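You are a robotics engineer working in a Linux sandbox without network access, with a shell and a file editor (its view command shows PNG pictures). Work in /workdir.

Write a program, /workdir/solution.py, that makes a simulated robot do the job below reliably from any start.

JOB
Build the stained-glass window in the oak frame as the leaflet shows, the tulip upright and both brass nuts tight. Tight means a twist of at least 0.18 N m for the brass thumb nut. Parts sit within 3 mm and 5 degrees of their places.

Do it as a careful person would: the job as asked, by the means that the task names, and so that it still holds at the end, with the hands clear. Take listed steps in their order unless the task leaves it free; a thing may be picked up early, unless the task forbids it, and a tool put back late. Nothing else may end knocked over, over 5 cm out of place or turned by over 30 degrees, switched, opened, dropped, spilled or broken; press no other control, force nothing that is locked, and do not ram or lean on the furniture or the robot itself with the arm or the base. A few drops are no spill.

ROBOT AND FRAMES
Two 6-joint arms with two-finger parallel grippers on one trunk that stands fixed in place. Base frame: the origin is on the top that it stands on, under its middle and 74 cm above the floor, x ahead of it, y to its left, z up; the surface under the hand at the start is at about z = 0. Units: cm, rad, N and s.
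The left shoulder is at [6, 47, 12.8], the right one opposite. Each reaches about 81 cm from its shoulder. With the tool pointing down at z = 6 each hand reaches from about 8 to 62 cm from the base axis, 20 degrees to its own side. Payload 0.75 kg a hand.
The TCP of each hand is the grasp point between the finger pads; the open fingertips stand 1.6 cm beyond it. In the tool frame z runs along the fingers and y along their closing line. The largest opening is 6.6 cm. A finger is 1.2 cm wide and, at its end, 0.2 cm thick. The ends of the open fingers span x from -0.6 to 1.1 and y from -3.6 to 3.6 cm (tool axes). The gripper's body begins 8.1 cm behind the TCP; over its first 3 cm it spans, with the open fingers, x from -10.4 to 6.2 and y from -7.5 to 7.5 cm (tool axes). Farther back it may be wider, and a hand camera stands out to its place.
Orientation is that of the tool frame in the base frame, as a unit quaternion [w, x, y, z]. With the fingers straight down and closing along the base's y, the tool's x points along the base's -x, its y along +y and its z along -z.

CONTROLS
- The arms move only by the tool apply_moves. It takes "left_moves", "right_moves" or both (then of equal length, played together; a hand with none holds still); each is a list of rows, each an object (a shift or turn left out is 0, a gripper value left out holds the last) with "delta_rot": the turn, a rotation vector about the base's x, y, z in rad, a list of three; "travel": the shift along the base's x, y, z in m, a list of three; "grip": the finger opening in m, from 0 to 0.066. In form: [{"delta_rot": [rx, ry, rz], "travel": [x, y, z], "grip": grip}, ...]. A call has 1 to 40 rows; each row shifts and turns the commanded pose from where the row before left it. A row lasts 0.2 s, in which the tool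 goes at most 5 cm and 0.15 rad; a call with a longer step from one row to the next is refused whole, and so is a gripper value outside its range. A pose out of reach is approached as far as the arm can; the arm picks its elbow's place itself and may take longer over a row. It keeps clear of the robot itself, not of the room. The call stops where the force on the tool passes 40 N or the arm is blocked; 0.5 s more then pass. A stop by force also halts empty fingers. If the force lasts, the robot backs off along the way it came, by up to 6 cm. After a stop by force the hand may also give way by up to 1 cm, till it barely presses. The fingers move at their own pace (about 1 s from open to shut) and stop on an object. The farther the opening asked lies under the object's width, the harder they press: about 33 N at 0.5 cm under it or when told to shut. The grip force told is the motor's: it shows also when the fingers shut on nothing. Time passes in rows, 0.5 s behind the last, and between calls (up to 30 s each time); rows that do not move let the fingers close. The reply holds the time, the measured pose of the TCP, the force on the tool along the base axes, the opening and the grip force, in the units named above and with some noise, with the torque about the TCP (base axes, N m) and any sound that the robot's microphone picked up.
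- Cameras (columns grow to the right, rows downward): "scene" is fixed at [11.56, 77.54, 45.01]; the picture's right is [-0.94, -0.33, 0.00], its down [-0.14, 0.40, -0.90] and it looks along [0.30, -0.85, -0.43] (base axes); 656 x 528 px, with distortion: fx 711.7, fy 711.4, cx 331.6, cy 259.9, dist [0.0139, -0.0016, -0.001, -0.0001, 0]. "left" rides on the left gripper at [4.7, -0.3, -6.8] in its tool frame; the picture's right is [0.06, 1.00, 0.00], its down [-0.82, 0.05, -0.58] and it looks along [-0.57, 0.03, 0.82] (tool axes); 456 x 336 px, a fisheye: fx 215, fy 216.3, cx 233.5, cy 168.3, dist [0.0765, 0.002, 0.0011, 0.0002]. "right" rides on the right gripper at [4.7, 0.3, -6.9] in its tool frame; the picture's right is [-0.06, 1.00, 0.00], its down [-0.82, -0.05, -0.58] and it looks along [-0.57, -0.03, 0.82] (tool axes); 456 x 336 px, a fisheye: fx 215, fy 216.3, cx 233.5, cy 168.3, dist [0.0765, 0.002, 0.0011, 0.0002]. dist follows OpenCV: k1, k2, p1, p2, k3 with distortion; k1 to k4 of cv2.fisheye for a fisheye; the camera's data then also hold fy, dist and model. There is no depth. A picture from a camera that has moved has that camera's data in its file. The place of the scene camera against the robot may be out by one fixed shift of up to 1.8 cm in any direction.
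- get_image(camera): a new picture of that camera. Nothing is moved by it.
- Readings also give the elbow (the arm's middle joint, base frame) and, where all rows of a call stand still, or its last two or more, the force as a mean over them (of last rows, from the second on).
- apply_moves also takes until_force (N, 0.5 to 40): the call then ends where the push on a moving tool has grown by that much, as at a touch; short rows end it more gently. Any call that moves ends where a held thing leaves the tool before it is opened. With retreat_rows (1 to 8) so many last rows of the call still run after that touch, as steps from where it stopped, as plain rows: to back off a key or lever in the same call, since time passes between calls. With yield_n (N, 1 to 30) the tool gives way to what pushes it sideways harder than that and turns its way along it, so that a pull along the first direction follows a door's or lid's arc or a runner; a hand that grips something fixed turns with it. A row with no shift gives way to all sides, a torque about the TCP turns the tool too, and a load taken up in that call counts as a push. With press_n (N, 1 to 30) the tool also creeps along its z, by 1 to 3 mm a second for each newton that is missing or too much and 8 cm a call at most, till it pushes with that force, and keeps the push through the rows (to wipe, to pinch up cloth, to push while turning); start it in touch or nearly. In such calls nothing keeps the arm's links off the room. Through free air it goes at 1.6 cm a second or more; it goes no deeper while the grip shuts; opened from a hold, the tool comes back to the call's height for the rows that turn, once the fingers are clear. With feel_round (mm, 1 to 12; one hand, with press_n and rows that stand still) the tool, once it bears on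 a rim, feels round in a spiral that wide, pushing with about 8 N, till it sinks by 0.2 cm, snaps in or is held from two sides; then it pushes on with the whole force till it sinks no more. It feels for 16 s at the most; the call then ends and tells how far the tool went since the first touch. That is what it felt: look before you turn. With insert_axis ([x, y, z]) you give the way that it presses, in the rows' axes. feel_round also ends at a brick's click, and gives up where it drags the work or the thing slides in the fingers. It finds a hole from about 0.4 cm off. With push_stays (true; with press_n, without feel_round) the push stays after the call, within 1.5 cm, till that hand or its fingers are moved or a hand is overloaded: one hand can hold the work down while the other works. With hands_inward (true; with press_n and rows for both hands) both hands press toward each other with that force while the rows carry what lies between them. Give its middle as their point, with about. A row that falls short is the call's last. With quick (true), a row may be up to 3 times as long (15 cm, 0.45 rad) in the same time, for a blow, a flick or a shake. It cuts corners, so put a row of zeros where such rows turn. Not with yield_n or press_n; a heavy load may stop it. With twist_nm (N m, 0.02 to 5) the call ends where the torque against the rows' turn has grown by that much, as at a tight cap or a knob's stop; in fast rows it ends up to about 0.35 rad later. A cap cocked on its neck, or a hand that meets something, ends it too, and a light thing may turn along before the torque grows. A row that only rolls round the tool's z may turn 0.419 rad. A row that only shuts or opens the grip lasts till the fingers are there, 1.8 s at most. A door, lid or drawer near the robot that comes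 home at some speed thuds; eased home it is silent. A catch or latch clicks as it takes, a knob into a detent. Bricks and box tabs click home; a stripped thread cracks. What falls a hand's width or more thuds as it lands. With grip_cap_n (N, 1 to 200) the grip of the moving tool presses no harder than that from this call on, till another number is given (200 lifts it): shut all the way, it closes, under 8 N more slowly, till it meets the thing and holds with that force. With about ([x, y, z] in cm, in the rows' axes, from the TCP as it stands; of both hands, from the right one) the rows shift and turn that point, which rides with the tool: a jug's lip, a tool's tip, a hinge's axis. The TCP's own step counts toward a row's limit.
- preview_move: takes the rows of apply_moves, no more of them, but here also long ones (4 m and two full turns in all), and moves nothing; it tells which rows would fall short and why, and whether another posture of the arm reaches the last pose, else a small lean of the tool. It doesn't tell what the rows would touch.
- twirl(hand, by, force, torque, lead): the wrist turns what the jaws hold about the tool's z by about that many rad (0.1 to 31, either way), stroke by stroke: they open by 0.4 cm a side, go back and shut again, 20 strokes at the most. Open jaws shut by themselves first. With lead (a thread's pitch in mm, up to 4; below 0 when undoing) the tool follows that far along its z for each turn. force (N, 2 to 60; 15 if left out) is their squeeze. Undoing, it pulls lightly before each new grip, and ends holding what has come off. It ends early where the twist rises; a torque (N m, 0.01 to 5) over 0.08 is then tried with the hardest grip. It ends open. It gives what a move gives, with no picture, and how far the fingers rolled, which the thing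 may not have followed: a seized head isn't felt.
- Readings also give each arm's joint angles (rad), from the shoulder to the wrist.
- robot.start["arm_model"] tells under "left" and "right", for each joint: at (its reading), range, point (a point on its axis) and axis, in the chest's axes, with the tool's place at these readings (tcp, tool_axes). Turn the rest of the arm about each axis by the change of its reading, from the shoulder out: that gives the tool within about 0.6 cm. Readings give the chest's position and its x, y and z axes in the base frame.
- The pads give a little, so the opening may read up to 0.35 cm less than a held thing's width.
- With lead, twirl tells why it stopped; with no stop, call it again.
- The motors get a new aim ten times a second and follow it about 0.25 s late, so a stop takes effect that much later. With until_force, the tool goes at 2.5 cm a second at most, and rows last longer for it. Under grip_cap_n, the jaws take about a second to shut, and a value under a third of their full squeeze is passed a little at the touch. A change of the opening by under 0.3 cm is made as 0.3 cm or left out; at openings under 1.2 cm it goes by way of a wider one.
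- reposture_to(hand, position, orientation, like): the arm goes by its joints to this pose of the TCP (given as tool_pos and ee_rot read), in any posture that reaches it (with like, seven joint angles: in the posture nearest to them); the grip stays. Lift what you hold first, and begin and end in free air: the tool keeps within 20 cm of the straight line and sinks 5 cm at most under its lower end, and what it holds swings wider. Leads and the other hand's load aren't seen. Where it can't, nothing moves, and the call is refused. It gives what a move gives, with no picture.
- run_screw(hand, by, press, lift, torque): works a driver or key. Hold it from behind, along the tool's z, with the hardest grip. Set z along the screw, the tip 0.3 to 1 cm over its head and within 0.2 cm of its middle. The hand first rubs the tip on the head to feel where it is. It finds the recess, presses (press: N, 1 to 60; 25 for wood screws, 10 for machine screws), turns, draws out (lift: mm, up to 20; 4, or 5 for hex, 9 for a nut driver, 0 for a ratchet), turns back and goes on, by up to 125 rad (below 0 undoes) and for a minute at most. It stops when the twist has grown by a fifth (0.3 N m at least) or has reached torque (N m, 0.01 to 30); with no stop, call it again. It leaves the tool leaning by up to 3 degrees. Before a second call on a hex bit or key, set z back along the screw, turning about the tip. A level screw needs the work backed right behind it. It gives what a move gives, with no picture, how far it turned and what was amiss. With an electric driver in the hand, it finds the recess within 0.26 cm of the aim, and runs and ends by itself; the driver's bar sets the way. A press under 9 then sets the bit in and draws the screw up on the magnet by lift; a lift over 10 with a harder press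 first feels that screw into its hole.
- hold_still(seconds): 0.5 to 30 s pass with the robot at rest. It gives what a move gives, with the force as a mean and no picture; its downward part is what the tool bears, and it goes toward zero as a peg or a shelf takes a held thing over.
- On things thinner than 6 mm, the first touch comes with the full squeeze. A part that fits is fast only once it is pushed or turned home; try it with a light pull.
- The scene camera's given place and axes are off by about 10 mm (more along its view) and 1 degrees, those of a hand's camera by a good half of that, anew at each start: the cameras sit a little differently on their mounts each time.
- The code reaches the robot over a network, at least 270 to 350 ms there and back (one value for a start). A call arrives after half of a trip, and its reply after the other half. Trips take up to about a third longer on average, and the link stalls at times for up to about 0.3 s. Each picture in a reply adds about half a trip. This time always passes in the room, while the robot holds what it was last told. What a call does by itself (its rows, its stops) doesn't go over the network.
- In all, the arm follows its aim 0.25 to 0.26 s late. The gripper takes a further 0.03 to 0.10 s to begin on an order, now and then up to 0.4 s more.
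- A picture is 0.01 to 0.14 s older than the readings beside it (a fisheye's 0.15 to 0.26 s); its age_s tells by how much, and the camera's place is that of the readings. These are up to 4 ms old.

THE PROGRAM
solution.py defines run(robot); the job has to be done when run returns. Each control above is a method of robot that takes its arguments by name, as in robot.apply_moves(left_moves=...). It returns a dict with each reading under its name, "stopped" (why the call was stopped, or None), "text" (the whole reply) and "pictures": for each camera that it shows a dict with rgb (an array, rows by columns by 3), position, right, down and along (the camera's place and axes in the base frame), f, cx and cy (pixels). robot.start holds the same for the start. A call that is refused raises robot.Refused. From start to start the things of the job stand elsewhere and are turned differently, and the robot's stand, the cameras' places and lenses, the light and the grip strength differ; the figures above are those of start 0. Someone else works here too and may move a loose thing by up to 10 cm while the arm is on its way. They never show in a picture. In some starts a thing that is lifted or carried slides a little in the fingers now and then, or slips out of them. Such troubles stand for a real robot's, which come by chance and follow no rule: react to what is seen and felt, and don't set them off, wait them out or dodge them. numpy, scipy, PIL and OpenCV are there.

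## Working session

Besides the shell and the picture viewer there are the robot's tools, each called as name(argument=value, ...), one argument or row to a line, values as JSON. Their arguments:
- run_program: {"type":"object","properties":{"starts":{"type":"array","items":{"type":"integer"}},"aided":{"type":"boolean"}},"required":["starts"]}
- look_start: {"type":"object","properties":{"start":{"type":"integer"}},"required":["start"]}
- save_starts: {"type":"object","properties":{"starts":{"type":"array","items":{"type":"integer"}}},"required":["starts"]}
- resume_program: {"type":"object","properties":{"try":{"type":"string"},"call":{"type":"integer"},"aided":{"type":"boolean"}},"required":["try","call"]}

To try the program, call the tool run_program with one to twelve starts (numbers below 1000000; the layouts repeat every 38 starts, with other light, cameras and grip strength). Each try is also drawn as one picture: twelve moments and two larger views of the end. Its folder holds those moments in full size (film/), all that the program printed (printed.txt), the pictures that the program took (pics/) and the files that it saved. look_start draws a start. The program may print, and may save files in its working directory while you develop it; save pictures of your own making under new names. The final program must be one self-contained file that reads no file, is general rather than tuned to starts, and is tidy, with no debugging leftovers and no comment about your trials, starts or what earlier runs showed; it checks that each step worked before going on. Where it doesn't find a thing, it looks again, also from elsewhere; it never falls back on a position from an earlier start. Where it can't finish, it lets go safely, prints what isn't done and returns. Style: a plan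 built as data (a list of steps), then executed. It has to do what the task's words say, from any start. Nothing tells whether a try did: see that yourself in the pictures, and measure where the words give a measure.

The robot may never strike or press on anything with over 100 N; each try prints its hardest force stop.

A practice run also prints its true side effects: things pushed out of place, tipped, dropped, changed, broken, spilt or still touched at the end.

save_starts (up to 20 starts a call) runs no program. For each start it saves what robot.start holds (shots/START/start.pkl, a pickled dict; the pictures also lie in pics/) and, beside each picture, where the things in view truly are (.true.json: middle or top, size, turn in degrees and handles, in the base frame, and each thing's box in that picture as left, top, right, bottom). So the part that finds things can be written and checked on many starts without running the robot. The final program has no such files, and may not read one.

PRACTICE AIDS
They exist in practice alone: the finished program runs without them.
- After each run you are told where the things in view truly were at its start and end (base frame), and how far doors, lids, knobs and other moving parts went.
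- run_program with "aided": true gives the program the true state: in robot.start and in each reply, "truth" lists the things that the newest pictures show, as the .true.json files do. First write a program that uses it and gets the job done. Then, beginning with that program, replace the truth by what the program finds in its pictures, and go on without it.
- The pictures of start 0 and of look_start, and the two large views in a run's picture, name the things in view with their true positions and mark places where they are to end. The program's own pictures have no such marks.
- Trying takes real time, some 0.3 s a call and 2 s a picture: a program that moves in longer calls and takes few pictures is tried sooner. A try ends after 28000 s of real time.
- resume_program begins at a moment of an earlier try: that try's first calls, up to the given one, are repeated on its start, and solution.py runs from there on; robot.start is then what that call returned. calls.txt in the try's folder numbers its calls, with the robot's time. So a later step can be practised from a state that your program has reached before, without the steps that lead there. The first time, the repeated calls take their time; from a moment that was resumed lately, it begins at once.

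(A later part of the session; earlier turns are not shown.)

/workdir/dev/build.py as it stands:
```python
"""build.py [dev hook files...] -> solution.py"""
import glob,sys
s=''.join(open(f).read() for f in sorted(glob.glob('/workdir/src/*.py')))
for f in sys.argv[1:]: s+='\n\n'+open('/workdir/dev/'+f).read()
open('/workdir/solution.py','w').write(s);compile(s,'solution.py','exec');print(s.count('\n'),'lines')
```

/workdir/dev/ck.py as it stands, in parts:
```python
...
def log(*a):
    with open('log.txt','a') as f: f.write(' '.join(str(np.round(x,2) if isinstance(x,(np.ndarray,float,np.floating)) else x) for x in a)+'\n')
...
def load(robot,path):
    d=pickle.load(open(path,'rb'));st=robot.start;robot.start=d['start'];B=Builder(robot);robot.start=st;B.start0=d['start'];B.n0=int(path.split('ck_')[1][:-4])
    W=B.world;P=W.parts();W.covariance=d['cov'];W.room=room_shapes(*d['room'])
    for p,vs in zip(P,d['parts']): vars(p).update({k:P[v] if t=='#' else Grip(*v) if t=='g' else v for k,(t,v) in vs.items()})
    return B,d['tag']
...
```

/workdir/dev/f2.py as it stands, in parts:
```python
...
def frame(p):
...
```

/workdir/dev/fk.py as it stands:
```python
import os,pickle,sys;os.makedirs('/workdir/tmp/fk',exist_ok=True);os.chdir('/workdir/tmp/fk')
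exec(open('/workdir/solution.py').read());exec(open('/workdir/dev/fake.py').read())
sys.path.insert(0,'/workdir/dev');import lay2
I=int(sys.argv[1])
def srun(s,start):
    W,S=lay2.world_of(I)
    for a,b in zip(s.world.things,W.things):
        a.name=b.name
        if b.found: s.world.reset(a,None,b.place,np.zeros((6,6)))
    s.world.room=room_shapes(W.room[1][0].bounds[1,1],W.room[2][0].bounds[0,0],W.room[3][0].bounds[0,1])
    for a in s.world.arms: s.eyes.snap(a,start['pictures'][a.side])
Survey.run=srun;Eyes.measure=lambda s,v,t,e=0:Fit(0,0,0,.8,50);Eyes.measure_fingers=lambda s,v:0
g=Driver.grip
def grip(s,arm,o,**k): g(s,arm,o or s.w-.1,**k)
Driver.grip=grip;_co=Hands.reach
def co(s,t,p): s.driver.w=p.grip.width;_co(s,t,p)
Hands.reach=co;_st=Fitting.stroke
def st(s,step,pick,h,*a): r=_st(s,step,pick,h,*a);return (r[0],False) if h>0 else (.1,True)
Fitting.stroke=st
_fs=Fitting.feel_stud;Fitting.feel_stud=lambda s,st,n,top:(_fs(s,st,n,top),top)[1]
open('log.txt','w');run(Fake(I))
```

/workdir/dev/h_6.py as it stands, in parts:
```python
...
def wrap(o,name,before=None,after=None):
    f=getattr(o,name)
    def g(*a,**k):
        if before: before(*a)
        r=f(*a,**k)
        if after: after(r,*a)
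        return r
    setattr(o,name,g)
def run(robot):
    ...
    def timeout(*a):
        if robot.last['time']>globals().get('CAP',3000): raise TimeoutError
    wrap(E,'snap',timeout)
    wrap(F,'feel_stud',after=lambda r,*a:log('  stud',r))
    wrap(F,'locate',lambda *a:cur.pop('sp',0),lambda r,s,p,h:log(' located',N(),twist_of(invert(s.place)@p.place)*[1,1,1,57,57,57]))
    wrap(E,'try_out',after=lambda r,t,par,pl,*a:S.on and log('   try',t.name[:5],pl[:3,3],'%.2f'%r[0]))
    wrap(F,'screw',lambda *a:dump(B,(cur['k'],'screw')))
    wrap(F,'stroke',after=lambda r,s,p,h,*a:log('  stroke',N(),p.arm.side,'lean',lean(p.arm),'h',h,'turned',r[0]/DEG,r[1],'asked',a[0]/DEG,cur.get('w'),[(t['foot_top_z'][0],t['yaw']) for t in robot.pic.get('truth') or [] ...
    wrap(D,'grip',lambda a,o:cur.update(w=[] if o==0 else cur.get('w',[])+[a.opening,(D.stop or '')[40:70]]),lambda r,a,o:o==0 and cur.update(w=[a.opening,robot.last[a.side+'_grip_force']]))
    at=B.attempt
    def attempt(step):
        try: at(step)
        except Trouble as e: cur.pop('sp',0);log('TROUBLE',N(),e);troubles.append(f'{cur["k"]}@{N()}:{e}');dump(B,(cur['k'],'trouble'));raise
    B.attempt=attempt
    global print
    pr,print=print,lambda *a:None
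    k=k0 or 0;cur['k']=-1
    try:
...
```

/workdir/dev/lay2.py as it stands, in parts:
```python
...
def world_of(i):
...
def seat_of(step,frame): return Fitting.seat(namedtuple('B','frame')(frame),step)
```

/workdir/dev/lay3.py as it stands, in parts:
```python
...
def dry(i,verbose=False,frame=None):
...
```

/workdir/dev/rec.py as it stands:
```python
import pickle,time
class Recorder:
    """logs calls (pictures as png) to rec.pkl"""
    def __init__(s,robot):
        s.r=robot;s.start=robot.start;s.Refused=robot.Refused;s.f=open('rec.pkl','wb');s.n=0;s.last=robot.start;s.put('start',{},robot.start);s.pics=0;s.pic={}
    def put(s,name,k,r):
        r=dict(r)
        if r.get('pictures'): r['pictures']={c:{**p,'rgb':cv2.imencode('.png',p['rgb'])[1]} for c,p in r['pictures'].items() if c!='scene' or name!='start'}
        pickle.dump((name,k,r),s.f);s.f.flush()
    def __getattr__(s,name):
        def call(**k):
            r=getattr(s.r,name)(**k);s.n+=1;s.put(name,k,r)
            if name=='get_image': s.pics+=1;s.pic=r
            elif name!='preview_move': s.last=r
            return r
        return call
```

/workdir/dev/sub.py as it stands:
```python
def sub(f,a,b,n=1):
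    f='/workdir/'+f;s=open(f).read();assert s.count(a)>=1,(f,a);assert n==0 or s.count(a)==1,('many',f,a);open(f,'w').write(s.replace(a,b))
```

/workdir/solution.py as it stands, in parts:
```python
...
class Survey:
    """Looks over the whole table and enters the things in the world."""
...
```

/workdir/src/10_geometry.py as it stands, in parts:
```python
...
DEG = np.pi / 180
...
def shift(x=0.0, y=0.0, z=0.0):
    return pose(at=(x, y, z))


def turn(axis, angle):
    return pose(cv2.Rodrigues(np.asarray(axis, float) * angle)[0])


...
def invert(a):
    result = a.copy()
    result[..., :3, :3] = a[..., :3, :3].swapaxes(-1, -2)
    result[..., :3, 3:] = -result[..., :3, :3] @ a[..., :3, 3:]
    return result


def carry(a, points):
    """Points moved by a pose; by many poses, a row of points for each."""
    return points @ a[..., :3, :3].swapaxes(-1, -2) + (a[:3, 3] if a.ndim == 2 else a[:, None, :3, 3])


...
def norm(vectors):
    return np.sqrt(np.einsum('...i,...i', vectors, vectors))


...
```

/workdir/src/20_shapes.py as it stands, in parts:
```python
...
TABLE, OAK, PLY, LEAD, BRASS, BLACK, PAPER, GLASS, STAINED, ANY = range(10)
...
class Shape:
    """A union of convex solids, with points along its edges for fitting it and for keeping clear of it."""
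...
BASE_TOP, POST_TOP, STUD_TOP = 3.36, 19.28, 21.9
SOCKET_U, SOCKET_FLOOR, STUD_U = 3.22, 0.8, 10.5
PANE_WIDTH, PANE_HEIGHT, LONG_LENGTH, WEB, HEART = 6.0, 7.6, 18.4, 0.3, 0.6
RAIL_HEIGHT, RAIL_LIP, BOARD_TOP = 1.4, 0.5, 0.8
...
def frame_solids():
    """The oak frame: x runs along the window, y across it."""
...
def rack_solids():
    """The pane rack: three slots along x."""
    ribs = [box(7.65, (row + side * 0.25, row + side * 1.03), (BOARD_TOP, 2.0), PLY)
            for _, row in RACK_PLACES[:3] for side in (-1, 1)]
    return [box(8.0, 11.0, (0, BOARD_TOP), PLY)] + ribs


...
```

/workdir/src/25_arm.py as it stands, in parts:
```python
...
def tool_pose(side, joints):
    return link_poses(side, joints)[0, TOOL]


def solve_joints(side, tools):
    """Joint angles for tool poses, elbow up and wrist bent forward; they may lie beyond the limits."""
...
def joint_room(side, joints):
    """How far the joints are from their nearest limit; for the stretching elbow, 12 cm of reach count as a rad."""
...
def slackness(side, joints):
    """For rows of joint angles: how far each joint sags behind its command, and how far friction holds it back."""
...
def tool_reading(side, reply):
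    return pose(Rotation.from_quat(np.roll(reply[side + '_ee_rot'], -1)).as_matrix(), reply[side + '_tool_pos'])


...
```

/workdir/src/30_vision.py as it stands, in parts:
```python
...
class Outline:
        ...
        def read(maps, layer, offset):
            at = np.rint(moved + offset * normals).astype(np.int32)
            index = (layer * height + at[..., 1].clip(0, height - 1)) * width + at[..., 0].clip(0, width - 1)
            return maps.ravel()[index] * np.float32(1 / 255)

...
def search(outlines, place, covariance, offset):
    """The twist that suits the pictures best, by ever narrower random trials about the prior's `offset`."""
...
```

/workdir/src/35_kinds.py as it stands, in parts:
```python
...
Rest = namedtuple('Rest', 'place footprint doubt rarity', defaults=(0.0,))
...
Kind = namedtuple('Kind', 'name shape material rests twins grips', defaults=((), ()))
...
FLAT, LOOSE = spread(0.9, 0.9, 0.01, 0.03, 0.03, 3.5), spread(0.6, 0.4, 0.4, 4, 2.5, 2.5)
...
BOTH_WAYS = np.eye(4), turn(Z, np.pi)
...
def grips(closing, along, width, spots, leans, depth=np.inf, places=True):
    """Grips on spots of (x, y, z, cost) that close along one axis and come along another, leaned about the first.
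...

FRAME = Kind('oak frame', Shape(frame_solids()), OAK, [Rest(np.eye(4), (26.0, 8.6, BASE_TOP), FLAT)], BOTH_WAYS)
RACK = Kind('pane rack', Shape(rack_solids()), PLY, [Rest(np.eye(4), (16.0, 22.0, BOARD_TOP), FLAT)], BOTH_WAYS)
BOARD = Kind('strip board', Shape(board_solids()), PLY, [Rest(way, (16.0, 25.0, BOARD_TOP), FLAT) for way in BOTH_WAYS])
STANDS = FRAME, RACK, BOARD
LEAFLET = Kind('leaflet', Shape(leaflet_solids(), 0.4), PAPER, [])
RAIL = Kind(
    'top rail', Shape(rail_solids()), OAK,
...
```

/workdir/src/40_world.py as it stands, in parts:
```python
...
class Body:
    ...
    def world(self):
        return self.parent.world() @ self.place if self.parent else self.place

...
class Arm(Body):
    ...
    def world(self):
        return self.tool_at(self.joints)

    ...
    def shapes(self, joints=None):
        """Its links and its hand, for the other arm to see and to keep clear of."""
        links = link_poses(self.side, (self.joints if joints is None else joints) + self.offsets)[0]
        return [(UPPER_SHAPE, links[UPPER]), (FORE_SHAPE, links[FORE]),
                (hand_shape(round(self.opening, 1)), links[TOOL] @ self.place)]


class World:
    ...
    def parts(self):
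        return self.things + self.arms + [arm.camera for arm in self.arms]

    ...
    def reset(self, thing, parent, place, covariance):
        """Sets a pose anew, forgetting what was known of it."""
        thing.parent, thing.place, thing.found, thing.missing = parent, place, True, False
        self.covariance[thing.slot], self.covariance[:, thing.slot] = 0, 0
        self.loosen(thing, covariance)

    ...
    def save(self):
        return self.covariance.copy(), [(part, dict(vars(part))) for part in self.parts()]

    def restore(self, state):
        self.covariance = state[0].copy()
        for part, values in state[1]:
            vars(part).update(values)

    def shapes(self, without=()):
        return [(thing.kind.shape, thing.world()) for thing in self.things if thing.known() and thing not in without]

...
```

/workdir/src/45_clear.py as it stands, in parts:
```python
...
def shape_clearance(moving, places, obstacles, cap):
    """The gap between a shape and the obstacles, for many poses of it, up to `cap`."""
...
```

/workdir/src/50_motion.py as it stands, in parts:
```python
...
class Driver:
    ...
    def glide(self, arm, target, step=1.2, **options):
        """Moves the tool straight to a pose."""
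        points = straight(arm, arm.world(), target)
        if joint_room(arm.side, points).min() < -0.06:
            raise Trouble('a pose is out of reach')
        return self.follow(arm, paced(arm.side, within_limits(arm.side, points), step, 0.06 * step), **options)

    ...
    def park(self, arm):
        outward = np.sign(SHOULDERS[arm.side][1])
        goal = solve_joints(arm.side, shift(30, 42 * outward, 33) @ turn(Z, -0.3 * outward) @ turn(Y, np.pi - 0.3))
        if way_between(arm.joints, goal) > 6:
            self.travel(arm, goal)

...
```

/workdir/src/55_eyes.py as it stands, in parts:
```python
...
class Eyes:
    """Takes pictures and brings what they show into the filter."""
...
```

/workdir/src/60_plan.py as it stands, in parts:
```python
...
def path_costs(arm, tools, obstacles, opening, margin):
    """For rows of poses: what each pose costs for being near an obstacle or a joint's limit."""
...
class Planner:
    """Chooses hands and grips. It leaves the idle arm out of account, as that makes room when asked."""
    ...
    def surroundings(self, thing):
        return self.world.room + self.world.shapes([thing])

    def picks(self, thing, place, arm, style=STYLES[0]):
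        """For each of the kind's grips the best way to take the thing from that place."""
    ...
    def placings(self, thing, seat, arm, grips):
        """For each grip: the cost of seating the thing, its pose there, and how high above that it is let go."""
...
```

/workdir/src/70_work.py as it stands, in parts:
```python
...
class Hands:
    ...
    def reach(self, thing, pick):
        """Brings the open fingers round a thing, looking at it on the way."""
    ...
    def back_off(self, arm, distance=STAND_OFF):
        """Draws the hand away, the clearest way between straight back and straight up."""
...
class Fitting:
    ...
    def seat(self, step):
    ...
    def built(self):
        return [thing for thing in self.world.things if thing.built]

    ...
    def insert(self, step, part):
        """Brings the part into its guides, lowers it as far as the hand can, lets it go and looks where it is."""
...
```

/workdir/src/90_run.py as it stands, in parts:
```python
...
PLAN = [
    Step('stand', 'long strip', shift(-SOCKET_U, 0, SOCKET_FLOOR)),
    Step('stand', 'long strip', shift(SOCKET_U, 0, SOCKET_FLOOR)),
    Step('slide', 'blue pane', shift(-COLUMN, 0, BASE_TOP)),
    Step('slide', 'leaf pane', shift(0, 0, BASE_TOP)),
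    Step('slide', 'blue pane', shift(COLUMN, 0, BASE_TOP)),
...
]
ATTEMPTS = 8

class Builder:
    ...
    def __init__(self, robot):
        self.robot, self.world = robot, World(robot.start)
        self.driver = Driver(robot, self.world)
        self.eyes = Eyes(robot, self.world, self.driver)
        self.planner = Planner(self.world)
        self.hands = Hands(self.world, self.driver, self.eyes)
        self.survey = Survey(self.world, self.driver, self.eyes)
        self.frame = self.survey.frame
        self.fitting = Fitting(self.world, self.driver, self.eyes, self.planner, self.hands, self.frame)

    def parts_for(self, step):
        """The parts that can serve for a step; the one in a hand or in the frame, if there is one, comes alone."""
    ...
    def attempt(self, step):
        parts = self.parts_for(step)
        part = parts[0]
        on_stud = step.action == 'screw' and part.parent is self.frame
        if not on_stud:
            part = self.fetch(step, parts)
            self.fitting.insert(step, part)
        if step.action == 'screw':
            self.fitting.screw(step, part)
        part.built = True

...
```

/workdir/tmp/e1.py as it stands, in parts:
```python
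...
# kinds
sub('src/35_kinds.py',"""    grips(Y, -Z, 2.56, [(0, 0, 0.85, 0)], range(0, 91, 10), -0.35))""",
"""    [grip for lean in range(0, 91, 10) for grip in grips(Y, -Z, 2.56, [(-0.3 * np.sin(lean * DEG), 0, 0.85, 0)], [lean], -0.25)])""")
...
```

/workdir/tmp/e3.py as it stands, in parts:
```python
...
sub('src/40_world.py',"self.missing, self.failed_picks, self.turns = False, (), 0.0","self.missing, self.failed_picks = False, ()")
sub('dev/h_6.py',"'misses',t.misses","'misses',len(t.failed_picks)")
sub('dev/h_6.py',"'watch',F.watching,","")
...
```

```bash
cd /workdir/dev && cat > fr4.py <<'E'
from lay3 import *
i=int(sys.argv[1])
for dx,dy,a in eval(sys.argv[2]):
    print((dx,dy,a),end=' ');dry(i,frame=lambda P:shift(dx,dy)@P@turn(Z,a*DEG))
E
(python3 fr4.py 25 "[(-2,0,0),(-4,0,0),(0,0,20),(0,0,-20),(0,-4,0),(-3,-2,0),(-3,0,20),(-8,0,0)]" > ../tmp/a.txt & python3 fr4.py 37 "[(2,0,0),(4,0,0),(0,-4,0),(0,4,0),(0,0,20),(0,0,-20),(8,0,0)]" > ../tmp/b.txt; wait); cat ../tmp/a.txt ../tmp/b.txt; python3 - <<'E'
import cv2
a=[cv2.imread(f'/workdir/shots/{i}/pics/000_scene.png') for i in (25,37)]
import numpy as np
if a[0] is None:
    import glob;a=[cv2.imread(sorted(glob.glob(f'/workdir/shots/{i}/pics/*scene*.png'))[0]) for i in (25,37)]
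cv2.imwrite('/workdir/tmp/s.png',np.hstack(a))
E
```

```text
(-2, 0, 0) 25 F(49,-4;6) 2B:hd9.5 3L:hd10.5 4B:h 8A:h 10A:h 12B:s50/50 13B:s150/29 9s
(-4, 0, 0) 25 F(47,-4;6) 2B:hd10.0 3L:hd10.0 4B:h 8A:h 10A:h 12B:s50/50 13B:s150/19 8s
(0, 0, 20) 25 F(51,-4;26) 2B:hd10.0 3L:hd10.0 4B:h 8A:h 10A:h 12B:STUCKs50/59$15 13B:s140/19 32s
(0, 0, -20) 25 F(51,-4;166) 2B:NOSEAT 3L:NOSEAT 4B:d9.5 5S:NOSEAT 6S:eh 7S:a 8A:NOSEAT 9T:NOSEAT 12B:s70/59 13B:s130/40 15s
(0, -4, 0) 25 F(51,-8;6) 2B:hhhd10.0 3L:hd10.0 4B:h 8A:h 10A:h 12B:s59/50 13B:s150/19 5s
(-3, -2, 0) 25 F(48,-6;6) 2B:hd10.5 3L:hd10.0 4B:h 8A:h 10A:h 12B:s59/50 13B:s160/19 8s
(-3, 0, 20) 25 F(48,-4;26) 2B:hd10.5 3L:hd8.5 4B:h 8A:h 10A:h 12B:s59/59 13B:s169/10 5s
(-8, 0, 0) 25 F(43,-4;6) 2B:hd10.5 3L:h 4B:h 7S:a 8A:h 10A:h 12B:s90/50 12s
(2, 0, 0) 37 F(15,0;100) 2B:d10.5 3L:h$15 4B:h 5S:NOSEAT 9T:h 10A:h 12B:s110/29 13B:s119/19 5s
(4, 0, 0) 37 F(17,0;100) 2B:d10.5 3L:h$14 4B:hd10.0 9T:h 10A:h 12B:s119/29 7s
(0, -4, 0) 37 F(13,-4;100) 2B:NOSEAT 3L:hd10.5 4B:d8.5 5S:NOSEAT 8A:NOSEAT 9T:h 11T:a 12B:s90/40 13B:s130/19 7s
(0, 4, 0) 37 F(13,4;100) 0L:h 2B:NOSEAT 3L:hd10.5 4B:d9.0 5S:NOSEAT 6S:hh$20 8A:NOSEAT 9T:h 11T:a 12B:s110/40 13B:s90/20 18s
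(0, 0, 20) 37 F(13,0;120) 2B:d10.0 3L:h 4B:h 5S:NOSEAT 8A:h 9T:h 10A:h 12B:s80/50 7s
(0, 0, -20) 37 F(13,0;80) 3L:d10.0 4B:NOSEAT 5S:h 6S:h$14 7S:NOSEAT 10A:NOSEAT 11T:h 12B:s110/29 13B:s90/29 27s
(8, 0, 0) 37 F(21,0;100) 12B:s169/10 7s
```

View /workdir/tmp/s.png

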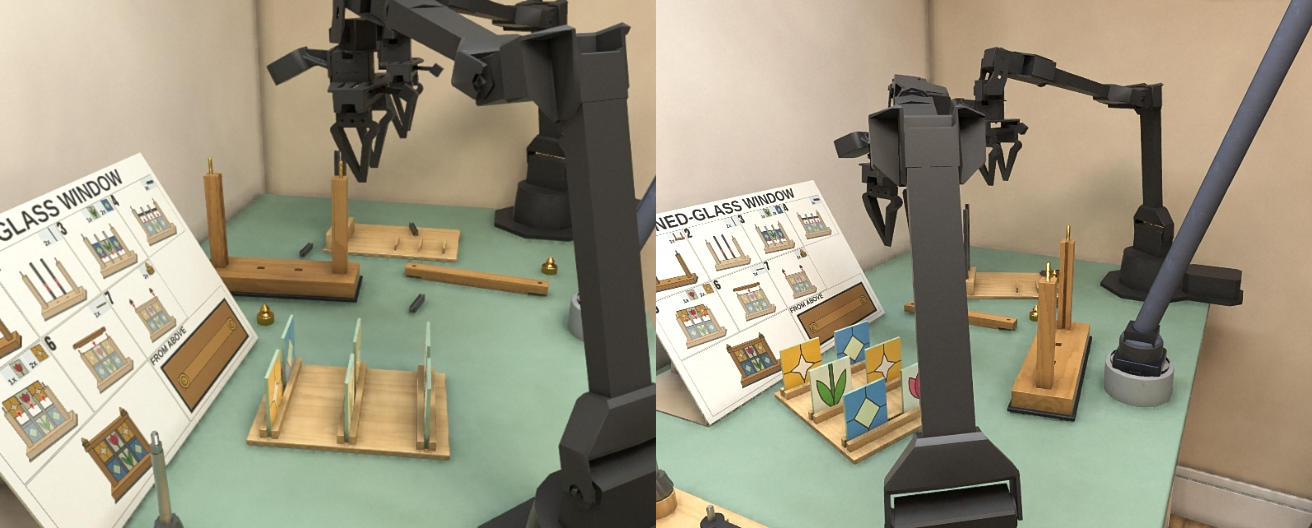

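```bash
cd /workdir/dev && cat > hard.py <<'E'
from lay2 import *
for i in map(int,sys.argv[1:]):
    W,S=world_of(i);P=Planner(W);out=[];t0=time.process_time()
    for step in PLAN:
        part=next(t for t in W.things if t.name==step.part and t.parent is not S.frame)
        c=min((cost,rel) for arm in W.arms for cost,_,rel in P.placings(part,seat_of(step,S.frame),arm,part.kind.grips) if rel is not None)
        out.append('%4.1f'%(c[0]-c[1]-6*(c[1]>7.5))+('/%2d'%c[1] if step.action=='slide' else ''))
        if step.action in('stand','cap'): W.reset(part,S.frame,step.place,np.zeros((6,6)))
    print('%2d'%i,' '.join(out),'%.1fs'%(time.process_time()-t0),flush=True)
E
(python3 hard.py $(seq 0 18) > ../tmp/a.txt & python3 hard.py $(seq 19 37) > ../tmp/b.txt; wait); cat ../tmp/a.txt ../tmp/b.txt
```

```text
 0  0.0  0.0  1.6/ 6  2.7/ 4  2.0/ 6  1.4/ 4  1.7/ 1  1.7/ 0  1.4/ 0  0.7/ 0  1.0/ 0  0.0  1.8  1.8 2.4s
 1  0.0  0.0  1.8/ 6  3.0/ 3  1.6/ 5  1.7/ 0  1.4/ 1  1.7/ 0  1.0/ 0  0.7/ 0  0.6/ 0  0.0  1.8  1.8 2.3s
 2  0.0  0.0  3.0/ 7  2.7/ 4  1.2/ 6  4.1/ 2  1.8/ 1  1.5/ 3  0.8/ 1  0.7/ 0  0.6/ 0  0.0  1.9  1.8 1.1s
 3  0.0  0.0  3.2/ 3  2.5/ 2  2.9/ 2  2.0/ 0  1.8/ 0  1.9/ 0  0.6/ 0  0.1/ 0  0.1/ 0  0.0  1.8  1.8 3.4s
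 4  0.0  0.0  1.6/ 5  2.3/ 3  2.7/ 4  1.7/ 0  1.7/ 0  1.7/ 1  0.1/ 0  0.4/ 0  0.7/ 0  0.0  1.8  1.8 3.3s
 5  0.0  0.0  1.9/ 7  3.0/ 3  1.6/ 5  1.5/ 3  1.4/ 1  1.7/ 0  1.6/ 0  0.7/ 0  0.6/ 0  0.0  1.8  1.8 2.7s
 6  0.0  0.0  3.5/ 2  2.7/ 2  2.8/ 4  1.7/ 1  1.7/ 0  1.5/ 1  0.8/ 0  0.5/ 0  1.4/ 0  0.1  2.0  1.9 1.6s
 7  0.0  0.0  4.4/ 9  9.0/ 3  3.5/ 4  1.8/ 1  1.8/ 0  1.5/ 1  4.4/ 0  5.6/ 0  2.0/ 0  0.7  2.1  1.9 1.6s
 8  0.0  0.0  2.3/ 5  2.3/ 3  1.6/ 5  1.7/ 1  1.7/ 0  1.7/ 0  0.7/ 0  0.5/ 0  0.8/ 0  0.0  1.9  1.8 2.3s
 9  0.0  0.0  2.5/ 2  2.4/ 2  3.0/ 3  1.7/ 0  1.7/ 0  2.0/ 0  0.1/ 0  0.1/ 0  0.7/ 0  0.0  1.8  1.9 2.5s
10  0.0  0.0  3.0/ 3  2.4/ 2  2.5/ 2  1.5/ 1  1.7/ 0  1.7/ 0  0.4/ 0  0.1/ 0  0.1/ 0  0.0  1.8  1.8 3.0s
11  0.0  0.0  6.3/ 6  3.1/ 4  2.9/ 6  2.2/ 2  2.7/ 0  1.7/ 0  2.4/ 0  1.4/ 0  2.8/ 0  0.7  2.3  2.2 1.3s
12  0.0  0.0  4.3/ 3  2.9/ 2  2.9/ 2  2.7/ 1  1.8/ 1  1.7/ 0  1.7/ 0  0.8/ 0  0.5/ 0  0.0  2.6  1.9 1.3s
13  0.0  0.0  2.7/ 4  2.5/ 2  1.6/ 5  1.8/ 1  1.7/ 0  1.7/ 0  0.7/ 0  0.4/ 0  0.1/ 0  0.0  1.9  1.9 1.9s
14  0.0  0.0  3.4/ 2  3.3/ 2  5.1/ 3  2.1/ 0  2.3/ 1  3.2/ 1  0.4/ 0  0.9/ 0  2.5/ 0  0.1  1.9  2.4 1.4s
15  0.0  0.0  1.9/ 7  2.7/ 4  2.7/ 5  2.2/ 3  1.7/ 1  1.7/ 0  1.7/ 0  0.7/ 0  1.0/ 0  0.0  1.8  1.8 2.7s
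16  0.0  0.0  2.9/ 5  2.3/ 3  1.6/ 5  1.7/ 1  1.7/ 0  1.7/ 0  1.8/ 0  0.7/ 0  0.6/ 0  0.0  2.2  1.9 2.1s
17  0.0  0.0  1.8/ 6  2.3/ 3  1.6/ 5  1.7/ 1  1.4/ 1  1.7/ 0  1.4/ 0  0.4/ 0  0.6/ 0  0.0  1.8  1.8 3.2s
18  0.0  0.0  2.5/ 2  2.4/ 2  2.5/ 2  1.7/ 0  1.7/ 0  2.0/ 0  0.4/ 0  0.2/ 0  0.2/ 0  0.0  1.9  1.9 2.6s
19  0.0  0.0  1.6/ 5  2.5/ 2  2.7/ 4  1.7/ 0  1.7/ 0  1.7/ 1  0.1/ 0  0.4/ 0  0.7/ 0  0.0  1.8  1.9 2.2s
20  0.0  0.0  2.9/ 5  2.3/ 3  1.6/ 5  1.7/ 1  1.4/ 1  1.7/ 0  1.4/ 0  0.4/ 0  0.6/ 0  0.0  1.8  1.8 3.0s
21  0.0  0.0  2.7/ 2  2.7/ 2  3.1/ 4  1.7/ 0  1.6/ 1  2.5/ 1  0.1/ 0  0.3/ 0  0.8/ 0  0.0  1.9  2.5 2.3s
22  0.0  0.0  3.1/ 7  3.5/ 4  5.4/ 6  1.7/ 1  1.4/ 1  1.8/ 0  2.0/ 0  2.0/ 0  5.4/ 0  0.6  2.2  1.9 1.8s
23  0.0  0.0  1.6/ 6  2.7/ 4  1.6/ 5  1.5/ 3  1.8/ 1  1.7/ 0  1.4/ 0  0.7/ 0  0.6/ 0  0.0  1.8  1.8 3.1s
24  0.0  0.0  3.0/ 7  2.3/ 3  1.6/ 5  1.5/ 3  1.4/ 1  1.7/ 0  0.8/ 1  0.5/ 0  0.6/ 0  0.0  2.2  1.9 2.2s
25  0.0  0.0  inf/ 0  1.2/10  4.8/ 7  inf/ 0  2.2/ 3  1.6/ 5  inf/ 0  0.9/ 2  2.1/ 0  0.4  3.2  1.8 0.9s
26  0.0  0.0  1.8/ 6  2.7/ 4  1.8/ 6  1.7/ 0  1.7/ 1  1.4/ 4  1.0/ 0  0.7/ 0  1.4/ 0  0.0  1.8  1.8 2.4s
27  0.0  0.0  6.6/ 6  2.9/ 4  2.5/ 6  1.6/ 3  1.8/ 1  1.7/ 0  1.7/ 0  1.1/ 0  2.4/ 0  0.3  2.4  2.2 1.7s
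28  0.0  0.0  3.0/ 3  2.4/ 2  2.5/ 2  2.1/ 0  1.7/ 0  1.7/ 0  0.4/ 0  0.1/ 0  0.1/ 0  0.0  1.8  1.8 3.9s
29  0.0  0.0  3.8/ 2  4.0/ 2  5.4/ 4  2.7/ 0  3.5/ 0  3.2/ 1  0.8/ 0  0.8/ 0  1.6/ 1  0.2  1.8  2.3 2.9s
30  0.0  0.0  1.6/ 5  3.0/ 3  1.6/ 5  1.7/ 0  1.4/ 1  1.7/ 0  0.6/ 0  0.7/ 0  0.6/ 0  0.0  1.8  1.8 3.0s
31  0.0  0.0  2.5/ 2  2.5/ 2  3.3/ 2  1.7/ 0  1.7/ 0  1.7/ 1  0.1/ 0  0.1/ 0  0.5/ 0  0.0  1.9  2.0 2.3s
32  0.0  0.0  2.7/ 4  2.5/ 2  1.6/ 5  1.8/ 1  1.7/ 0  1.7/ 0  0.7/ 0  0.4/ 0  0.1/ 0  0.0  1.9  1.9 2.6s
33  0.0  0.0  3.0/ 3  2.5/ 2  3.1/ 2  1.5/ 1  1.7/ 0  1.9/ 0  1.2/ 0  0.3/ 0  0.3/ 0  0.1  1.9  1.9 2.0s
34  0.0  0.0  1.6/ 6  3.0/ 3  1.6/ 5  1.5/ 3  1.4/ 1  1.7/ 0  1.4/ 0  0.7/ 0  0.6/ 0  0.0  1.8  1.8 3.3s
35  0.0  0.0  2.5/ 5  3.3/ 3  3.6/ 5  1.8/ 0  1.7/ 0  1.7/ 1  1.8/ 0  1.5/ 0  1.5/ 0  0.3  1.9  1.9 1.8s
36  0.0  0.0  3.3/ 3  2.5/ 2  2.5/ 2  1.8/ 1  1.8/ 0  1.7/ 0  0.7/ 0  0.8/ 0  0.9/ 0  0.0  2.2  1.9 3.0s
37  0.0  0.0  inf/ 0  2.4/10  4.2/ 7  inf/ 0  4.2/ 7  2.7/ 6  inf/ 0  2.2/ 2  2.7/ 0  1.0  2.5  2.2 0.9s
```

```bash
cd /workdir && cat > tmp/e4.py <<'E'
import sys,re;sys.path.insert(0,'dev')
from sub import sub
sub('src/35_kinds.py',"""FRAME = Kind('oak frame', Shape(frame_solids()), OAK, [Rest(np.eye(4), (26.0, 8.6, BASE_TOP), FLAT)], BOTH_WAYS)
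RACK = Kind('pane rack', Shape(rack_solids()), PLY, [Rest(np.eye(4), (16.0, 22.0, BOARD_TOP), FLAT)], BOTH_WAYS)
""","""FRAME = Kind(
    'oak frame', Shape(frame_solids()), OAK, [Rest(np.eye(4), (26.0, 8.6, BASE_TOP), FLAT)], [np.eye(4)],
    [grip for closing in (X, Y) for x in (-POST_U, POST_U)
     for grip in grips(closing, -Z, 2.3, [(x, 0, 5.2, 0)], (-75, -60, -45, 45, 60, 75), places=False)])
RACK = Kind('pane rack', Shape(rack_solids()), PLY, [Rest(np.eye(4), (16.0, 22.0, BOARD_TOP), FLAT)])
""")
sub('src/20_shapes.py',"SOCKET_U, SOCKET_FLOOR, STUD_U = 3.22, 0.8, 10.5","SOCKET_U, SOCKET_FLOOR, POST_U, STUD_U = 3.22, 0.8, 10.3, 10.5")
open('src/80_shift.py','w').write('''

# ---------------------------------------------------------------- bringing the frame within reach

SLIDE = 3.8


class Shifter:
    """Slides the frame a little, if the hands cannot get at all its places where it stands."""

    def __init__(self, world, driver, planner, hands, survey, fitting):
        self.world, self.driver, self.planner, self.hands = world, driver, planner, hands
        self.survey, self.fitting, self.frame, self.checked = survey, fitting, survey.frame, None

    def hardships(self, steps, place):
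        """What each of the steps costs at the least, with the frame at that place."""
        before, costs = self.world.save(), []
        self.frame.place = place
        for step in steps:
            part = next(thing for thing in self.world.things if thing.name == step.part and not thing.built)
            costs.append(min(cost for arm in self.world.arms
                             for cost, _, _ in self.planner.placings(part, self.fitting.seat(step), arm, part.kind.grips)))
            if step.action == 'stand':
                part.parent, part.place, part.built = self.frame, step.place, True
        self.world.restore(before)
        return np.array(costs)

    def best_drag(self, goal):
        """The pick of a post that is still off its goal, and the frame's pose once it is drawn there; or None."""
        place, obstacles, best = self.frame.world(), self.planner.surroundings(self.frame), (np.inf, None)
        for pick in (pick for arm in self.world.arms for pick in self.planner.picks(self.frame, place, arm)):
            post = np.sign(pick.tool[0, 3]) * POST_U * X
            way, along = carry(goal, post) - carry(place, post), post[0] * (carry(goal, post) - carry(place, -post))
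            end = shift(*carry(goal, post)) @ turn(Z, np.arctan2(along[1], along[0])) @ shift(*-post)
            if norm(way) > 0.9 and pick.cost < best[0]:
                cost = pick.cost + path_costs(pick.arm, (end @ pick.tool)[None, None], obstacles, pick.opening, 0.03).max()
                best = min(best, (cost, (pick, end)), key=lambda entry: entry[0])
        return best[1]

    def drag(self, pick, end):
        """Takes a post low down and draws it over the table; the frame's other end trails."""
        arm = pick.arm
        self.driver.park(arm.other)
        try:
            self.hands.reach(self.frame, pick)
            self.driver.grip(arm, 0.0)
            target = end @ invert(self.frame.world()) @ arm.world()
            self.driver.glide(arm, target, 0.4, touching=True)
            self.world.reset(self.frame, None, shift(*(arm.world() - target)[:2, 3]) @ end, FLAT)
        finally:
            self.frame.missing = True
            self.driver.grip(arm, pick.opening)
            self.hands.back_off(arm)
        self.survey.search(self.frame)

    def ensure_reach(self, steps):
        place = self.frame.world()
        if self.checked is not None and norm(place[:2, 3] - self.checked) < 1 or any(arm.load for arm in self.world.arms):
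            return
        if np.isinf(self.hardships(steps, place)).any():
            others = self.world.room[1:] + self.world.shapes([self.frame] + self.fitting.built())
            goals = np.array([shift(*carry(turn(Z, angle * DEG), SLIDE * X)) @ place for angle in range(0, 360, 30)])
            gaps = shape_clearance(FRAME.shape, goals, others, 3.0)
            goal = goals[np.argmin([np.minimum(self.hardships(steps, goal), 60).sum() + 5 * (3.0 - gap)
                                    for goal, gap in zip(goals, gaps)])]
            for _ in range(4):
                drag = self.best_drag(goal)
                if drag:
                    self.drag(*drag)
        self.checked = self.frame.world()[:2, 3].copy()
''')
sub('src/90_run.py',"""self.planner, self.hands, self.frame)
""","""self.planner, self.hands, self.frame)
        self.shifter = Shifter(self.world, self.driver, self.planner, self.hands, self.survey, self.fitting)
""")
sub('src/90_run.py',"""        parts = self.parts_for(step)
        part = parts[0]
""","""        parts = self.parts_for(step)
        part = parts[0]
        self.shifter.ensure_reach(PLAN[len(self.fitting.built()):])
""")
sub('src/90_run.py',"ATTEMPTS = 8","ATTEMPTS = 10")
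sub('dev/h_6.py',"    at=B.attempt","    wrap(B.shifter,'drag',lambda p,e:log(' DRAG',N(),B.frame.world()[:2,3],p.tool[:3,3],e[:2,3]),lambda r,*a:log(' dragged',N(),B.frame.world()[:2,3],B.frame.world()[:2,0]))\n    at=B.attempt")
sub('dev/fk.py',"def st(s,step,pick,h,*a): r=_st(s,step,pick,h,*a);return (r[0],False) if h>0 else (.1,True)","def st(s,step,pick,h,*a): s.driver.w=2.43;r=_st(s,step,pick,h,*a);return (r[0],False) if h>0 else (.1,True)")
sub('dev/fk.py',"Survey.run=srun;","Survey.search=lambda s,t:setattr(t,'missing',False);Eyes.slide_of=lambda *a:0;Survey.run=srun;")
E
python3 tmp/e4.py; python3 dev/build.py rec.py ck.py h_6.py; for i in 25 37; do timeout 280 python3 dev/fk.py $i; grep -n "DRAG\|dragged\|TROUBLE\|Error" -A1 tmp/fk/log.txt | cut -c1-200 | head -30; done
```

```text
2593 lines
done 0 t=121 cpu=239 ['0@12:the fingers do not get round the oak frame', '0@13:the left arm finds no way', '0@22:the fingers do not get round the oak frame', '0@23:the left arm finds no way', '0@32:the fingers do not get round the oak frame', '0@33:the left arm finds no way', '0@42:the fingers do not get round the oak frame', '0@43:the left arm finds no way']
4: DRAG 0 [50.6 -4.3] [10.3  -0.6   5.95] [48.46 -6.23]
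5-  pic 0 r 
--
9:TROUBLE 12 the fingers do not get round the oak frame
10-CK 12 (0, 'trouble') t=36 cpu=21
--
13: DRAG 12 [50.6 -4.3] [10.3  -0.6   5.95] [48.46 -6.23]
14-  reach 12 oak frame [50.6  -4.3  10.95] left w 2.3 open 4.3 cost 1.32 askew [0. 0. 0.] misses 0
15:TROUBLE 13 the left arm finds no way
16-CK 13 (0, 'trouble') t=38 cpu=46
--
19: DRAG 13 [50.6 -4.3] [10.3  -0.6   5.95] [48.46 -6.23]
20-  reach 13 oak frame [50.6  -4.3  10.95] left w 2.3 open 4.3 cost 1.32 askew [0. 0. 0.] misses 0
--
23:TROUBLE 22 the fingers do not get round the oak frame
24-CK 22 (0, 'trouble') t=55 cpu=68
--
27: DRAG 22 [50.6 -4.3] [10.3  -0.6   5.95] [48.46 -6.23]
28-  reach 22 oak frame [50.6  -4.3  10.95] left w 2.3 open 4.3 cost 1.32 askew [0. 0. 0.] misses 0
29:TROUBLE 23 the left arm finds no way
30-CK 23 (0, 'trouble') t=57 cpu=90
--
33: DRAG 23 [50.6 -4.3] [10.3  -0.6   5.95] [48.46 -6.23]
34-  reach 23 oak frame [50.6  -4.3  10.95] left w 2.3 open 4.3 cost 1.32 askew [0. 0. 0.] misses 0
--
37:TROUBLE 32 the fingers do not get round the oak frame
38-CK 32 (0, 'trouble') t=75 cpu=113
--
41: DRAG 32 [50.6 -4.3] [10.3  -0.6   5.95] [48.46 -6.23]
42-  reach 32 oak frame [50.6  -4.3  10.95] left w 2.3 open 4.3 cost 1.32 askew [0. 0. 0.] misses 0
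done 0 t=35 cpu=24 ['CRASH "<string>", line 2577, in attempt\n  File "<string>", l']
4: DRAG 0 [13.1  0. ] [10.9   0.    5.95] [15.13 -2.2 ]
5-  pic 0 r 
--
19:KeyError: 'right_grip_force'
20-
21:END 0 ['CRASH "<string>", line 2577, in attempt\n  File "<string>", line 2416, in attempt\n  File "<string>", line 2336, in ensure_reach\n  File "<string>", line 2533, in g\n  File "<string>", line
```

```bash
cd /workdir && cat > tmp/e5.py <<'E'
import sys,re;sys.path.insert(0,'dev')
from sub import sub
s=open('src/80_shift.py').read()
s=s[:s.index("    def ensure_reach")]+'''    def better_place(self, steps):
        """The free place nearby at which the steps cost least."""
        others = self.world.room[1:] + self.world.shapes([self.frame] + self.fitting.built())
        places = np.array([shift(*carry(turn(Z, angle * DEG), SLIDE * X)) @ self.frame.world() for angle in range(0, 360, 30)])
        costs = [np.minimum(self.hardships(steps, place), 60).sum() for place in places]
        return places[np.argmin(costs - 5 * shape_clearance(FRAME.shape, places, others, 3.0))]

    def ensure_reach(self, steps):
        place = self.frame.world()
        if any(arm.load for arm in self.world.arms) or norm(place[:2, 3] - self.checked) < 1:
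            return
        if self.goal is None and np.isinf(self.hardships(steps, place)).any():
            self.goal = self.better_place(steps)
        for _ in range(0 if self.goal is None else 4):
            drag = self.best_drag(self.goal)
            if drag is None:
                break
            self.drag(*drag)
        self.checked, self.goal = self.frame.world()[:2, 3].copy(), None
'''
s=s.replace("""        self.survey, self.fitting, self.frame, self.checked = survey, fitting, survey.frame, None
""","""        self.survey, self.fitting, self.frame = survey, fitting, survey.frame
        self.checked, self.goal = np.zeros(2), None
""")
s=s.replace("""            self.frame.missing = True
""","""            self.frame.missing = True
            self.frame.failed_picks += (arm.world(),)
""")
open('src/80_shift.py','w').write(s)
sub('dev/h_6.py',"robot.last[a.side+'_grip_force']","robot.last.get(a.side+'_grip_force')")
E
python3 tmp/e5.py; cat dev/fake.py; python3 dev/build.py rec.py ck.py h_6.py; timeout 40 python3 dev/fk.py 25; head -12 tmp/fk/log.txt | cut -c1-250
```

```text
"""a kinematic stand-in for the robot, for crash tests"""
class Fake:
    class Refused(Exception): pass
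    def __init__(s,n):
        s.start=pickle.load(open(f'/workdir/shots/{n}/start.pkl','rb'));s.T={h:tool_reading(h,s.start) for h in SHOULDERS};s.g={h:6.6 for h in s.T};s.t=0
        s.M={h:invert(s.T[h])@camera_pose(s.start['pictures'][h]) for h in s.T}
    def reply(s):
        r=dict(stopped=None,text='',time=s.t)
        for h,T in s.T.items(): r[h+'_tool_pos']=T[:3,3].copy();r[h+'_ee_rot']=np.roll(Rotation.from_matrix(T[:3,:3]).as_quat(),1);r[h+'_grip_width']=s.g[h];r[h+'_ft_force']=np.zeros(3);r[h+'_wrist_torque']=np.zeros(3)
        return r
    def apply_moves(s,**k):
        for h in s.T:
            for r in k.get(h+'_moves',[]):
                d=np.array(r.get('travel',[0,0,0]))*100;w=np.array(r.get('delta_rot',[0,0,0.]));assert norm(d)<=5 and norm(w)<=.15,(d,w)
                s.T[h]=pose(turn(w,1.)[:3,:3]@s.T[h][:3,:3],s.T[h][:3,3]+d);s.t+=.2
                if 'grip' in r: s.g[h]=r['grip']*100
        s.t+=.8;r=s.reply()
        if 'twist_nm' in k:
            s.k=getattr(s,'k',0)+sum(norm(np.array(x.get('delta_rot',[0,0,0.]))) for h in s.T for x in k.get(h+'_moves',[]))
        return r
    def hold_still(s,seconds): return s.reply()
    def get_image(s,camera):
        C=s.T[camera]@s.M[camera];s.t+=.5
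        return {'pictures':{camera:{**s.start['pictures'][camera],'position':C[:3,3],'right':C[:3,0],'down':C[:3,1],'along':C[:3,2]}}}
2599 lines
done 0 t=36 cpu=62 ['0@12:the fingers do not get round the oak frame', '0@12:the left arm finds no way', '0@12:the left arm finds no way', '0@12:the left arm finds no way', '0@12:the left arm finds no way', '0@12:the left arm finds no way', '0@12:the left arm finds no way', '0@12:the left arm finds no way']
survey []
STEP 0 long strip
CK 0 0 t=0 cpu=2
 DRAG 0 [50.6 -4.3] [10.3  -0.6   5.95] [48.46 -6.23]
  pic 0 r 
  reach 2 oak frame [50.6  -4.3  10.95] left w 2.3 open 4.3 cost 1.32 askew [0. 0. 0.] misses 0
  pic 6 l  oa0.80
  pic 8 l  oa0.80
TROUBLE 12 the fingers do not get round the oak frame
CK 12 (0, 'trouble') t=36 cpu=28
 SEARCH 12 oak frame [50.6  -4.3  10.95]
 found 12 [50.6  -4.3  10.95] [0. 0. 1.]
```

```bash
cd /workdir && python3 - <<'E'
import sys;sys.path.insert(0,'dev')
from sub import sub
sub('dev/fake.py',"        for h,T in s.T.items(): r[","        for h,T in ((h,s.real(h)) for h in s.T): r[")
sub('dev/fake.py',"C=s.T[camera]@s.M[camera]","C=s.real(camera)@s.M[camera]")
sub('dev/fake.py',"    def reply(s):","""        for h in s.T: q=solve_joints(h,s.T[h]);s.T[h]=tool_pose(h,q+slackness(h,q)[0][0])
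    def real(s,h):
        c=q=solve_joints(h,s.T[h])
        for _ in range(3): q=c-slackness(h,q)[0][0]
        return tool_pose(h,q)
    def reply(s):""")
E
for i in 25 37; do timeout 280 python3 dev/fk.py $i; grep -n "DRAG\|dragged\|TROUBLE\|Error" -A1 tmp/fk/log.txt | cut -c1-200 | head -30; done
```

```text
done 0 t=36 cpu=56 ['0@12:the fingers do not get round the oak frame', '0@12:the left arm finds no way', '0@12:the left arm finds no way', '0@12:the left arm finds no way', '0@12:the left arm finds no way', '0@12:the left arm finds no way', '0@12:the left arm finds no way', '0@12:the left arm finds no way']
4: DRAG 0 [50.6 -4.3] [10.3  -0.6   5.95] [48.46 -6.23]
5-  pic 0 r 
--
9:TROUBLE 12 the fingers do not get round the oak frame
10-CK 12 (0, 'trouble') t=36 cpu=24
--
13: DRAG 12 [50.6 -4.3] [10.9   0.    5.95] [48.46 -6.23]
14:TROUBLE 12 the left arm finds no way
15-CK 12 (0, 'trouble') t=36 cpu=27
16: DRAG 12 [50.6 -4.3] [10.9   0.    5.95] [48.46 -6.23]
17:TROUBLE 12 the left arm finds no way
18-CK 12 (0, 'trouble') t=36 cpu=30
19: DRAG 12 [50.6 -4.3] [10.9   0.    5.95] [48.46 -6.23]
20:TROUBLE 12 the left arm finds no way
21-CK 12 (0, 'trouble') t=36 cpu=33
22: DRAG 12 [50.6 -4.3] [10.9   0.    5.95] [48.46 -6.23]
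23:TROUBLE 12 the left arm finds no way
24-CK 12 (0, 'trouble') t=36 cpu=35
25: DRAG 12 [50.6 -4.3] [10.9   0.    5.95] [48.46 -6.23]
26:TROUBLE 12 the left arm finds no way
27-CK 12 (0, 'trouble') t=36 cpu=38
28: DRAG 12 [50.6 -4.3] [10.9   0.    5.95] [48.46 -6.23]
29:TROUBLE 12 the left arm finds no way
30-CK 12 (0, 'trouble') t=36 cpu=41
31: DRAG 12 [50.6 -4.3] [10.9   0.    5.95] [48.46 -6.23]
32:TROUBLE 12 the left arm finds no way
33-CK 12 (0, 'trouble') t=36 cpu=45
34: DRAG 12 [50.6 -4.3] [10.9   0.    5.95] [48.46 -6.23]
35:TROUBLE 12 the left arm finds no way
36-CK 12 (0, 'trouble') t=36 cpu=49
done 0 t=217 cpu=34 ['0@26:the fingers do not get round the oak frame', '0@35:the fingers do not get round the oak frame', '0@44:the fingers do not get round the oak frame', '0@53:the fingers do not get round the oak frame', '0@62:the fingers do not get round the oak frame', '0@71:the fingers do not get round the oak frame', '0@80:the fingers do not get round the oak frame', '0@89:the fingers do not get round the oak frame']
4: DRAG 0 [13.1  0. ] [10.9   0.    5.95] [15.13 -2.2 ]
5-  pic 0 r 
--
11: dragged 13 [15.21 -2.27] [ 0.3  -0.96]
12: DRAG 13 [15.21 -2.27] [-10.3    0.6    5.95] [16.42 -1.89]
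13-  reach 15 oak frame [15.21 -2.27 10.95] left w 2.3 open 4.3 cost 1.27 askew [0. 0. 0.] misses 1
--
16:TROUBLE 26 the fingers do not get round the oak frame
17-CK 26 (0, 'trouble') t=67 cpu=28
--
20: DRAG 26 [15.21 -2.27] [-10.3    0.6    5.95] [16.42 -1.89]
21-  reach 26 oak frame [15.21 -2.27 10.95] left w 2.3 open 4.3 cost 4.27 askew [0. 0. 0.] misses 2
--
24:TROUBLE 35 the fingers do not get round the oak frame
25-CK 35 (0, 'trouble') t=83 cpu=29
--
28: DRAG 35 [15.21 -2.27] [-10.3    0.6    5.95] [16.42 -1.89]
29-  reach 35 oak frame [15.21 -2.27 10.95] left w 2.3 open 4.3 cost 7.25 askew [0. 0. 0.] misses 3
--
32:TROUBLE 44 the fingers do not get round the oak frame
33-CK 44 (0, 'trouble') t=99 cpu=29
--
36: DRAG 44 [15.21 -2.27] [-10.3    0.6    5.95] [16.42 -1.89]
37-  reach 44 oak frame [15.21 -2.27 10.95] left w 2.3 open 4.3 cost 10.24 askew [0. 0. 0.] misses 4
--
40:TROUBLE 53 the fingers do not get round the oak frame
41-CK 53 (0, 'trouble') t=115 cpu=30
--
44: DRAG 53 [15.21 -2.27] [-10.3    0.6    5.95] [16.42 -1.89]
45-  reach 53 oak frame [15.21 -2.27 10.95] left w 2.3 open 4.3 cost 13.23 askew [0. 0. 0.] misses 5
```

```bash
cd /workdir && cat > tmp/t1.py <<'E'
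import sys;sys.path.insert(0,'/workdir/dev')
from lay2 import *
def recs():
    f=open('/workdir/tmp/fk/rec.pkl','rb')
    while 1:
        try: yield pickle.load(f)
        except EOFError: return
for i,(n,k,r) in enumerate(recs()):
    if 14<i<28 and n=='apply_moves': T=tool_reading('left',r);print(i,len(k.get('left_moves',[])),T[:3,3],T[:3,2],solve_joints('left',T),joint_room('left',solve_joints('left',T)))
E
python3 tmp/t1.py; sed -n 12,17p tmp/fk/log.txt
```

```text
15 0 [29.88 42.02 32.98] [ 0.28 -0.09 -0.95] [-0.17 -0.52  1.74 -0.04  1.62  0.12] 0.5211136543246602
16 2 [29.88 42.02 32.98] [ 0.28 -0.09 -0.95] [-0.17 -0.52  1.74 -0.04  1.62  0.12] 0.5211136543246602
17 40 [16.87  8.94  9.18] [-0.83 -0.25 -0.5 ] [-0.88  0.46  1.74 -0.93  1.55  2.3 ] 0.4332816135967892
18 5 [16.77  9.07  7.96] [-0.83 -0.25 -0.5 ] [-0.88  0.49  1.76 -0.93  1.53  2.32] 0.43324331390594584
19 6 [17.21  8.91  9.33] [-0.82 -0.26 -0.51] [-0.87  0.45  1.74 -0.92  1.53  2.32] 0.43787506587812897
21 7 [14.82  8.48  6.6 ] [-0.83 -0.25 -0.49] [-0.92  0.5   1.8  -0.96  1.47  2.34] 0.3884843294716178
23 8 [12.81  7.66  6.5 ] [-0.82 -0.26 -0.51] [-0.97  0.47  1.83 -0.99  1.41  2.36] 0.33756222134879765
24 6 [12.86  7.74  5.3 ] [-0.83 -0.25 -0.5 ] [-0.97  0.51  1.83 -0.99  1.42  2.36] 0.339647507019913
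25 6 [12.82  7.64  6.5 ] [-0.82 -0.26 -0.5 ] [-0.97  0.47  1.83 -0.99  1.41  2.36] 0.337580854927075
26 8 [17.27  8.89  9.36] [-0.82 -0.27 -0.51] [-0.87  0.45  1.74 -0.92  1.53  2.32] 0.43887933838860516
27 6 [16.59  9.12  7.53] [-0.84 -0.25 -0.49] [-0.88  0.5   1.76 -0.93  1.53  2.32] 0.43120169144451803
 DRAG 13 [15.21 -2.27] [-10.3    0.6    5.95] [16.42 -1.89]
  reach 15 oak frame [15.21 -2.27 10.95] left w 2.3 open 4.3 cost 1.27 askew [0. 0. 0.] misses 1
  pic 20 l  oa0.80
  pic 22 l  oa0.80
TROUBLE 26 the fingers do not get round the oak frame
CK 26 (0, 'trouble') t=67 cpu=28
```

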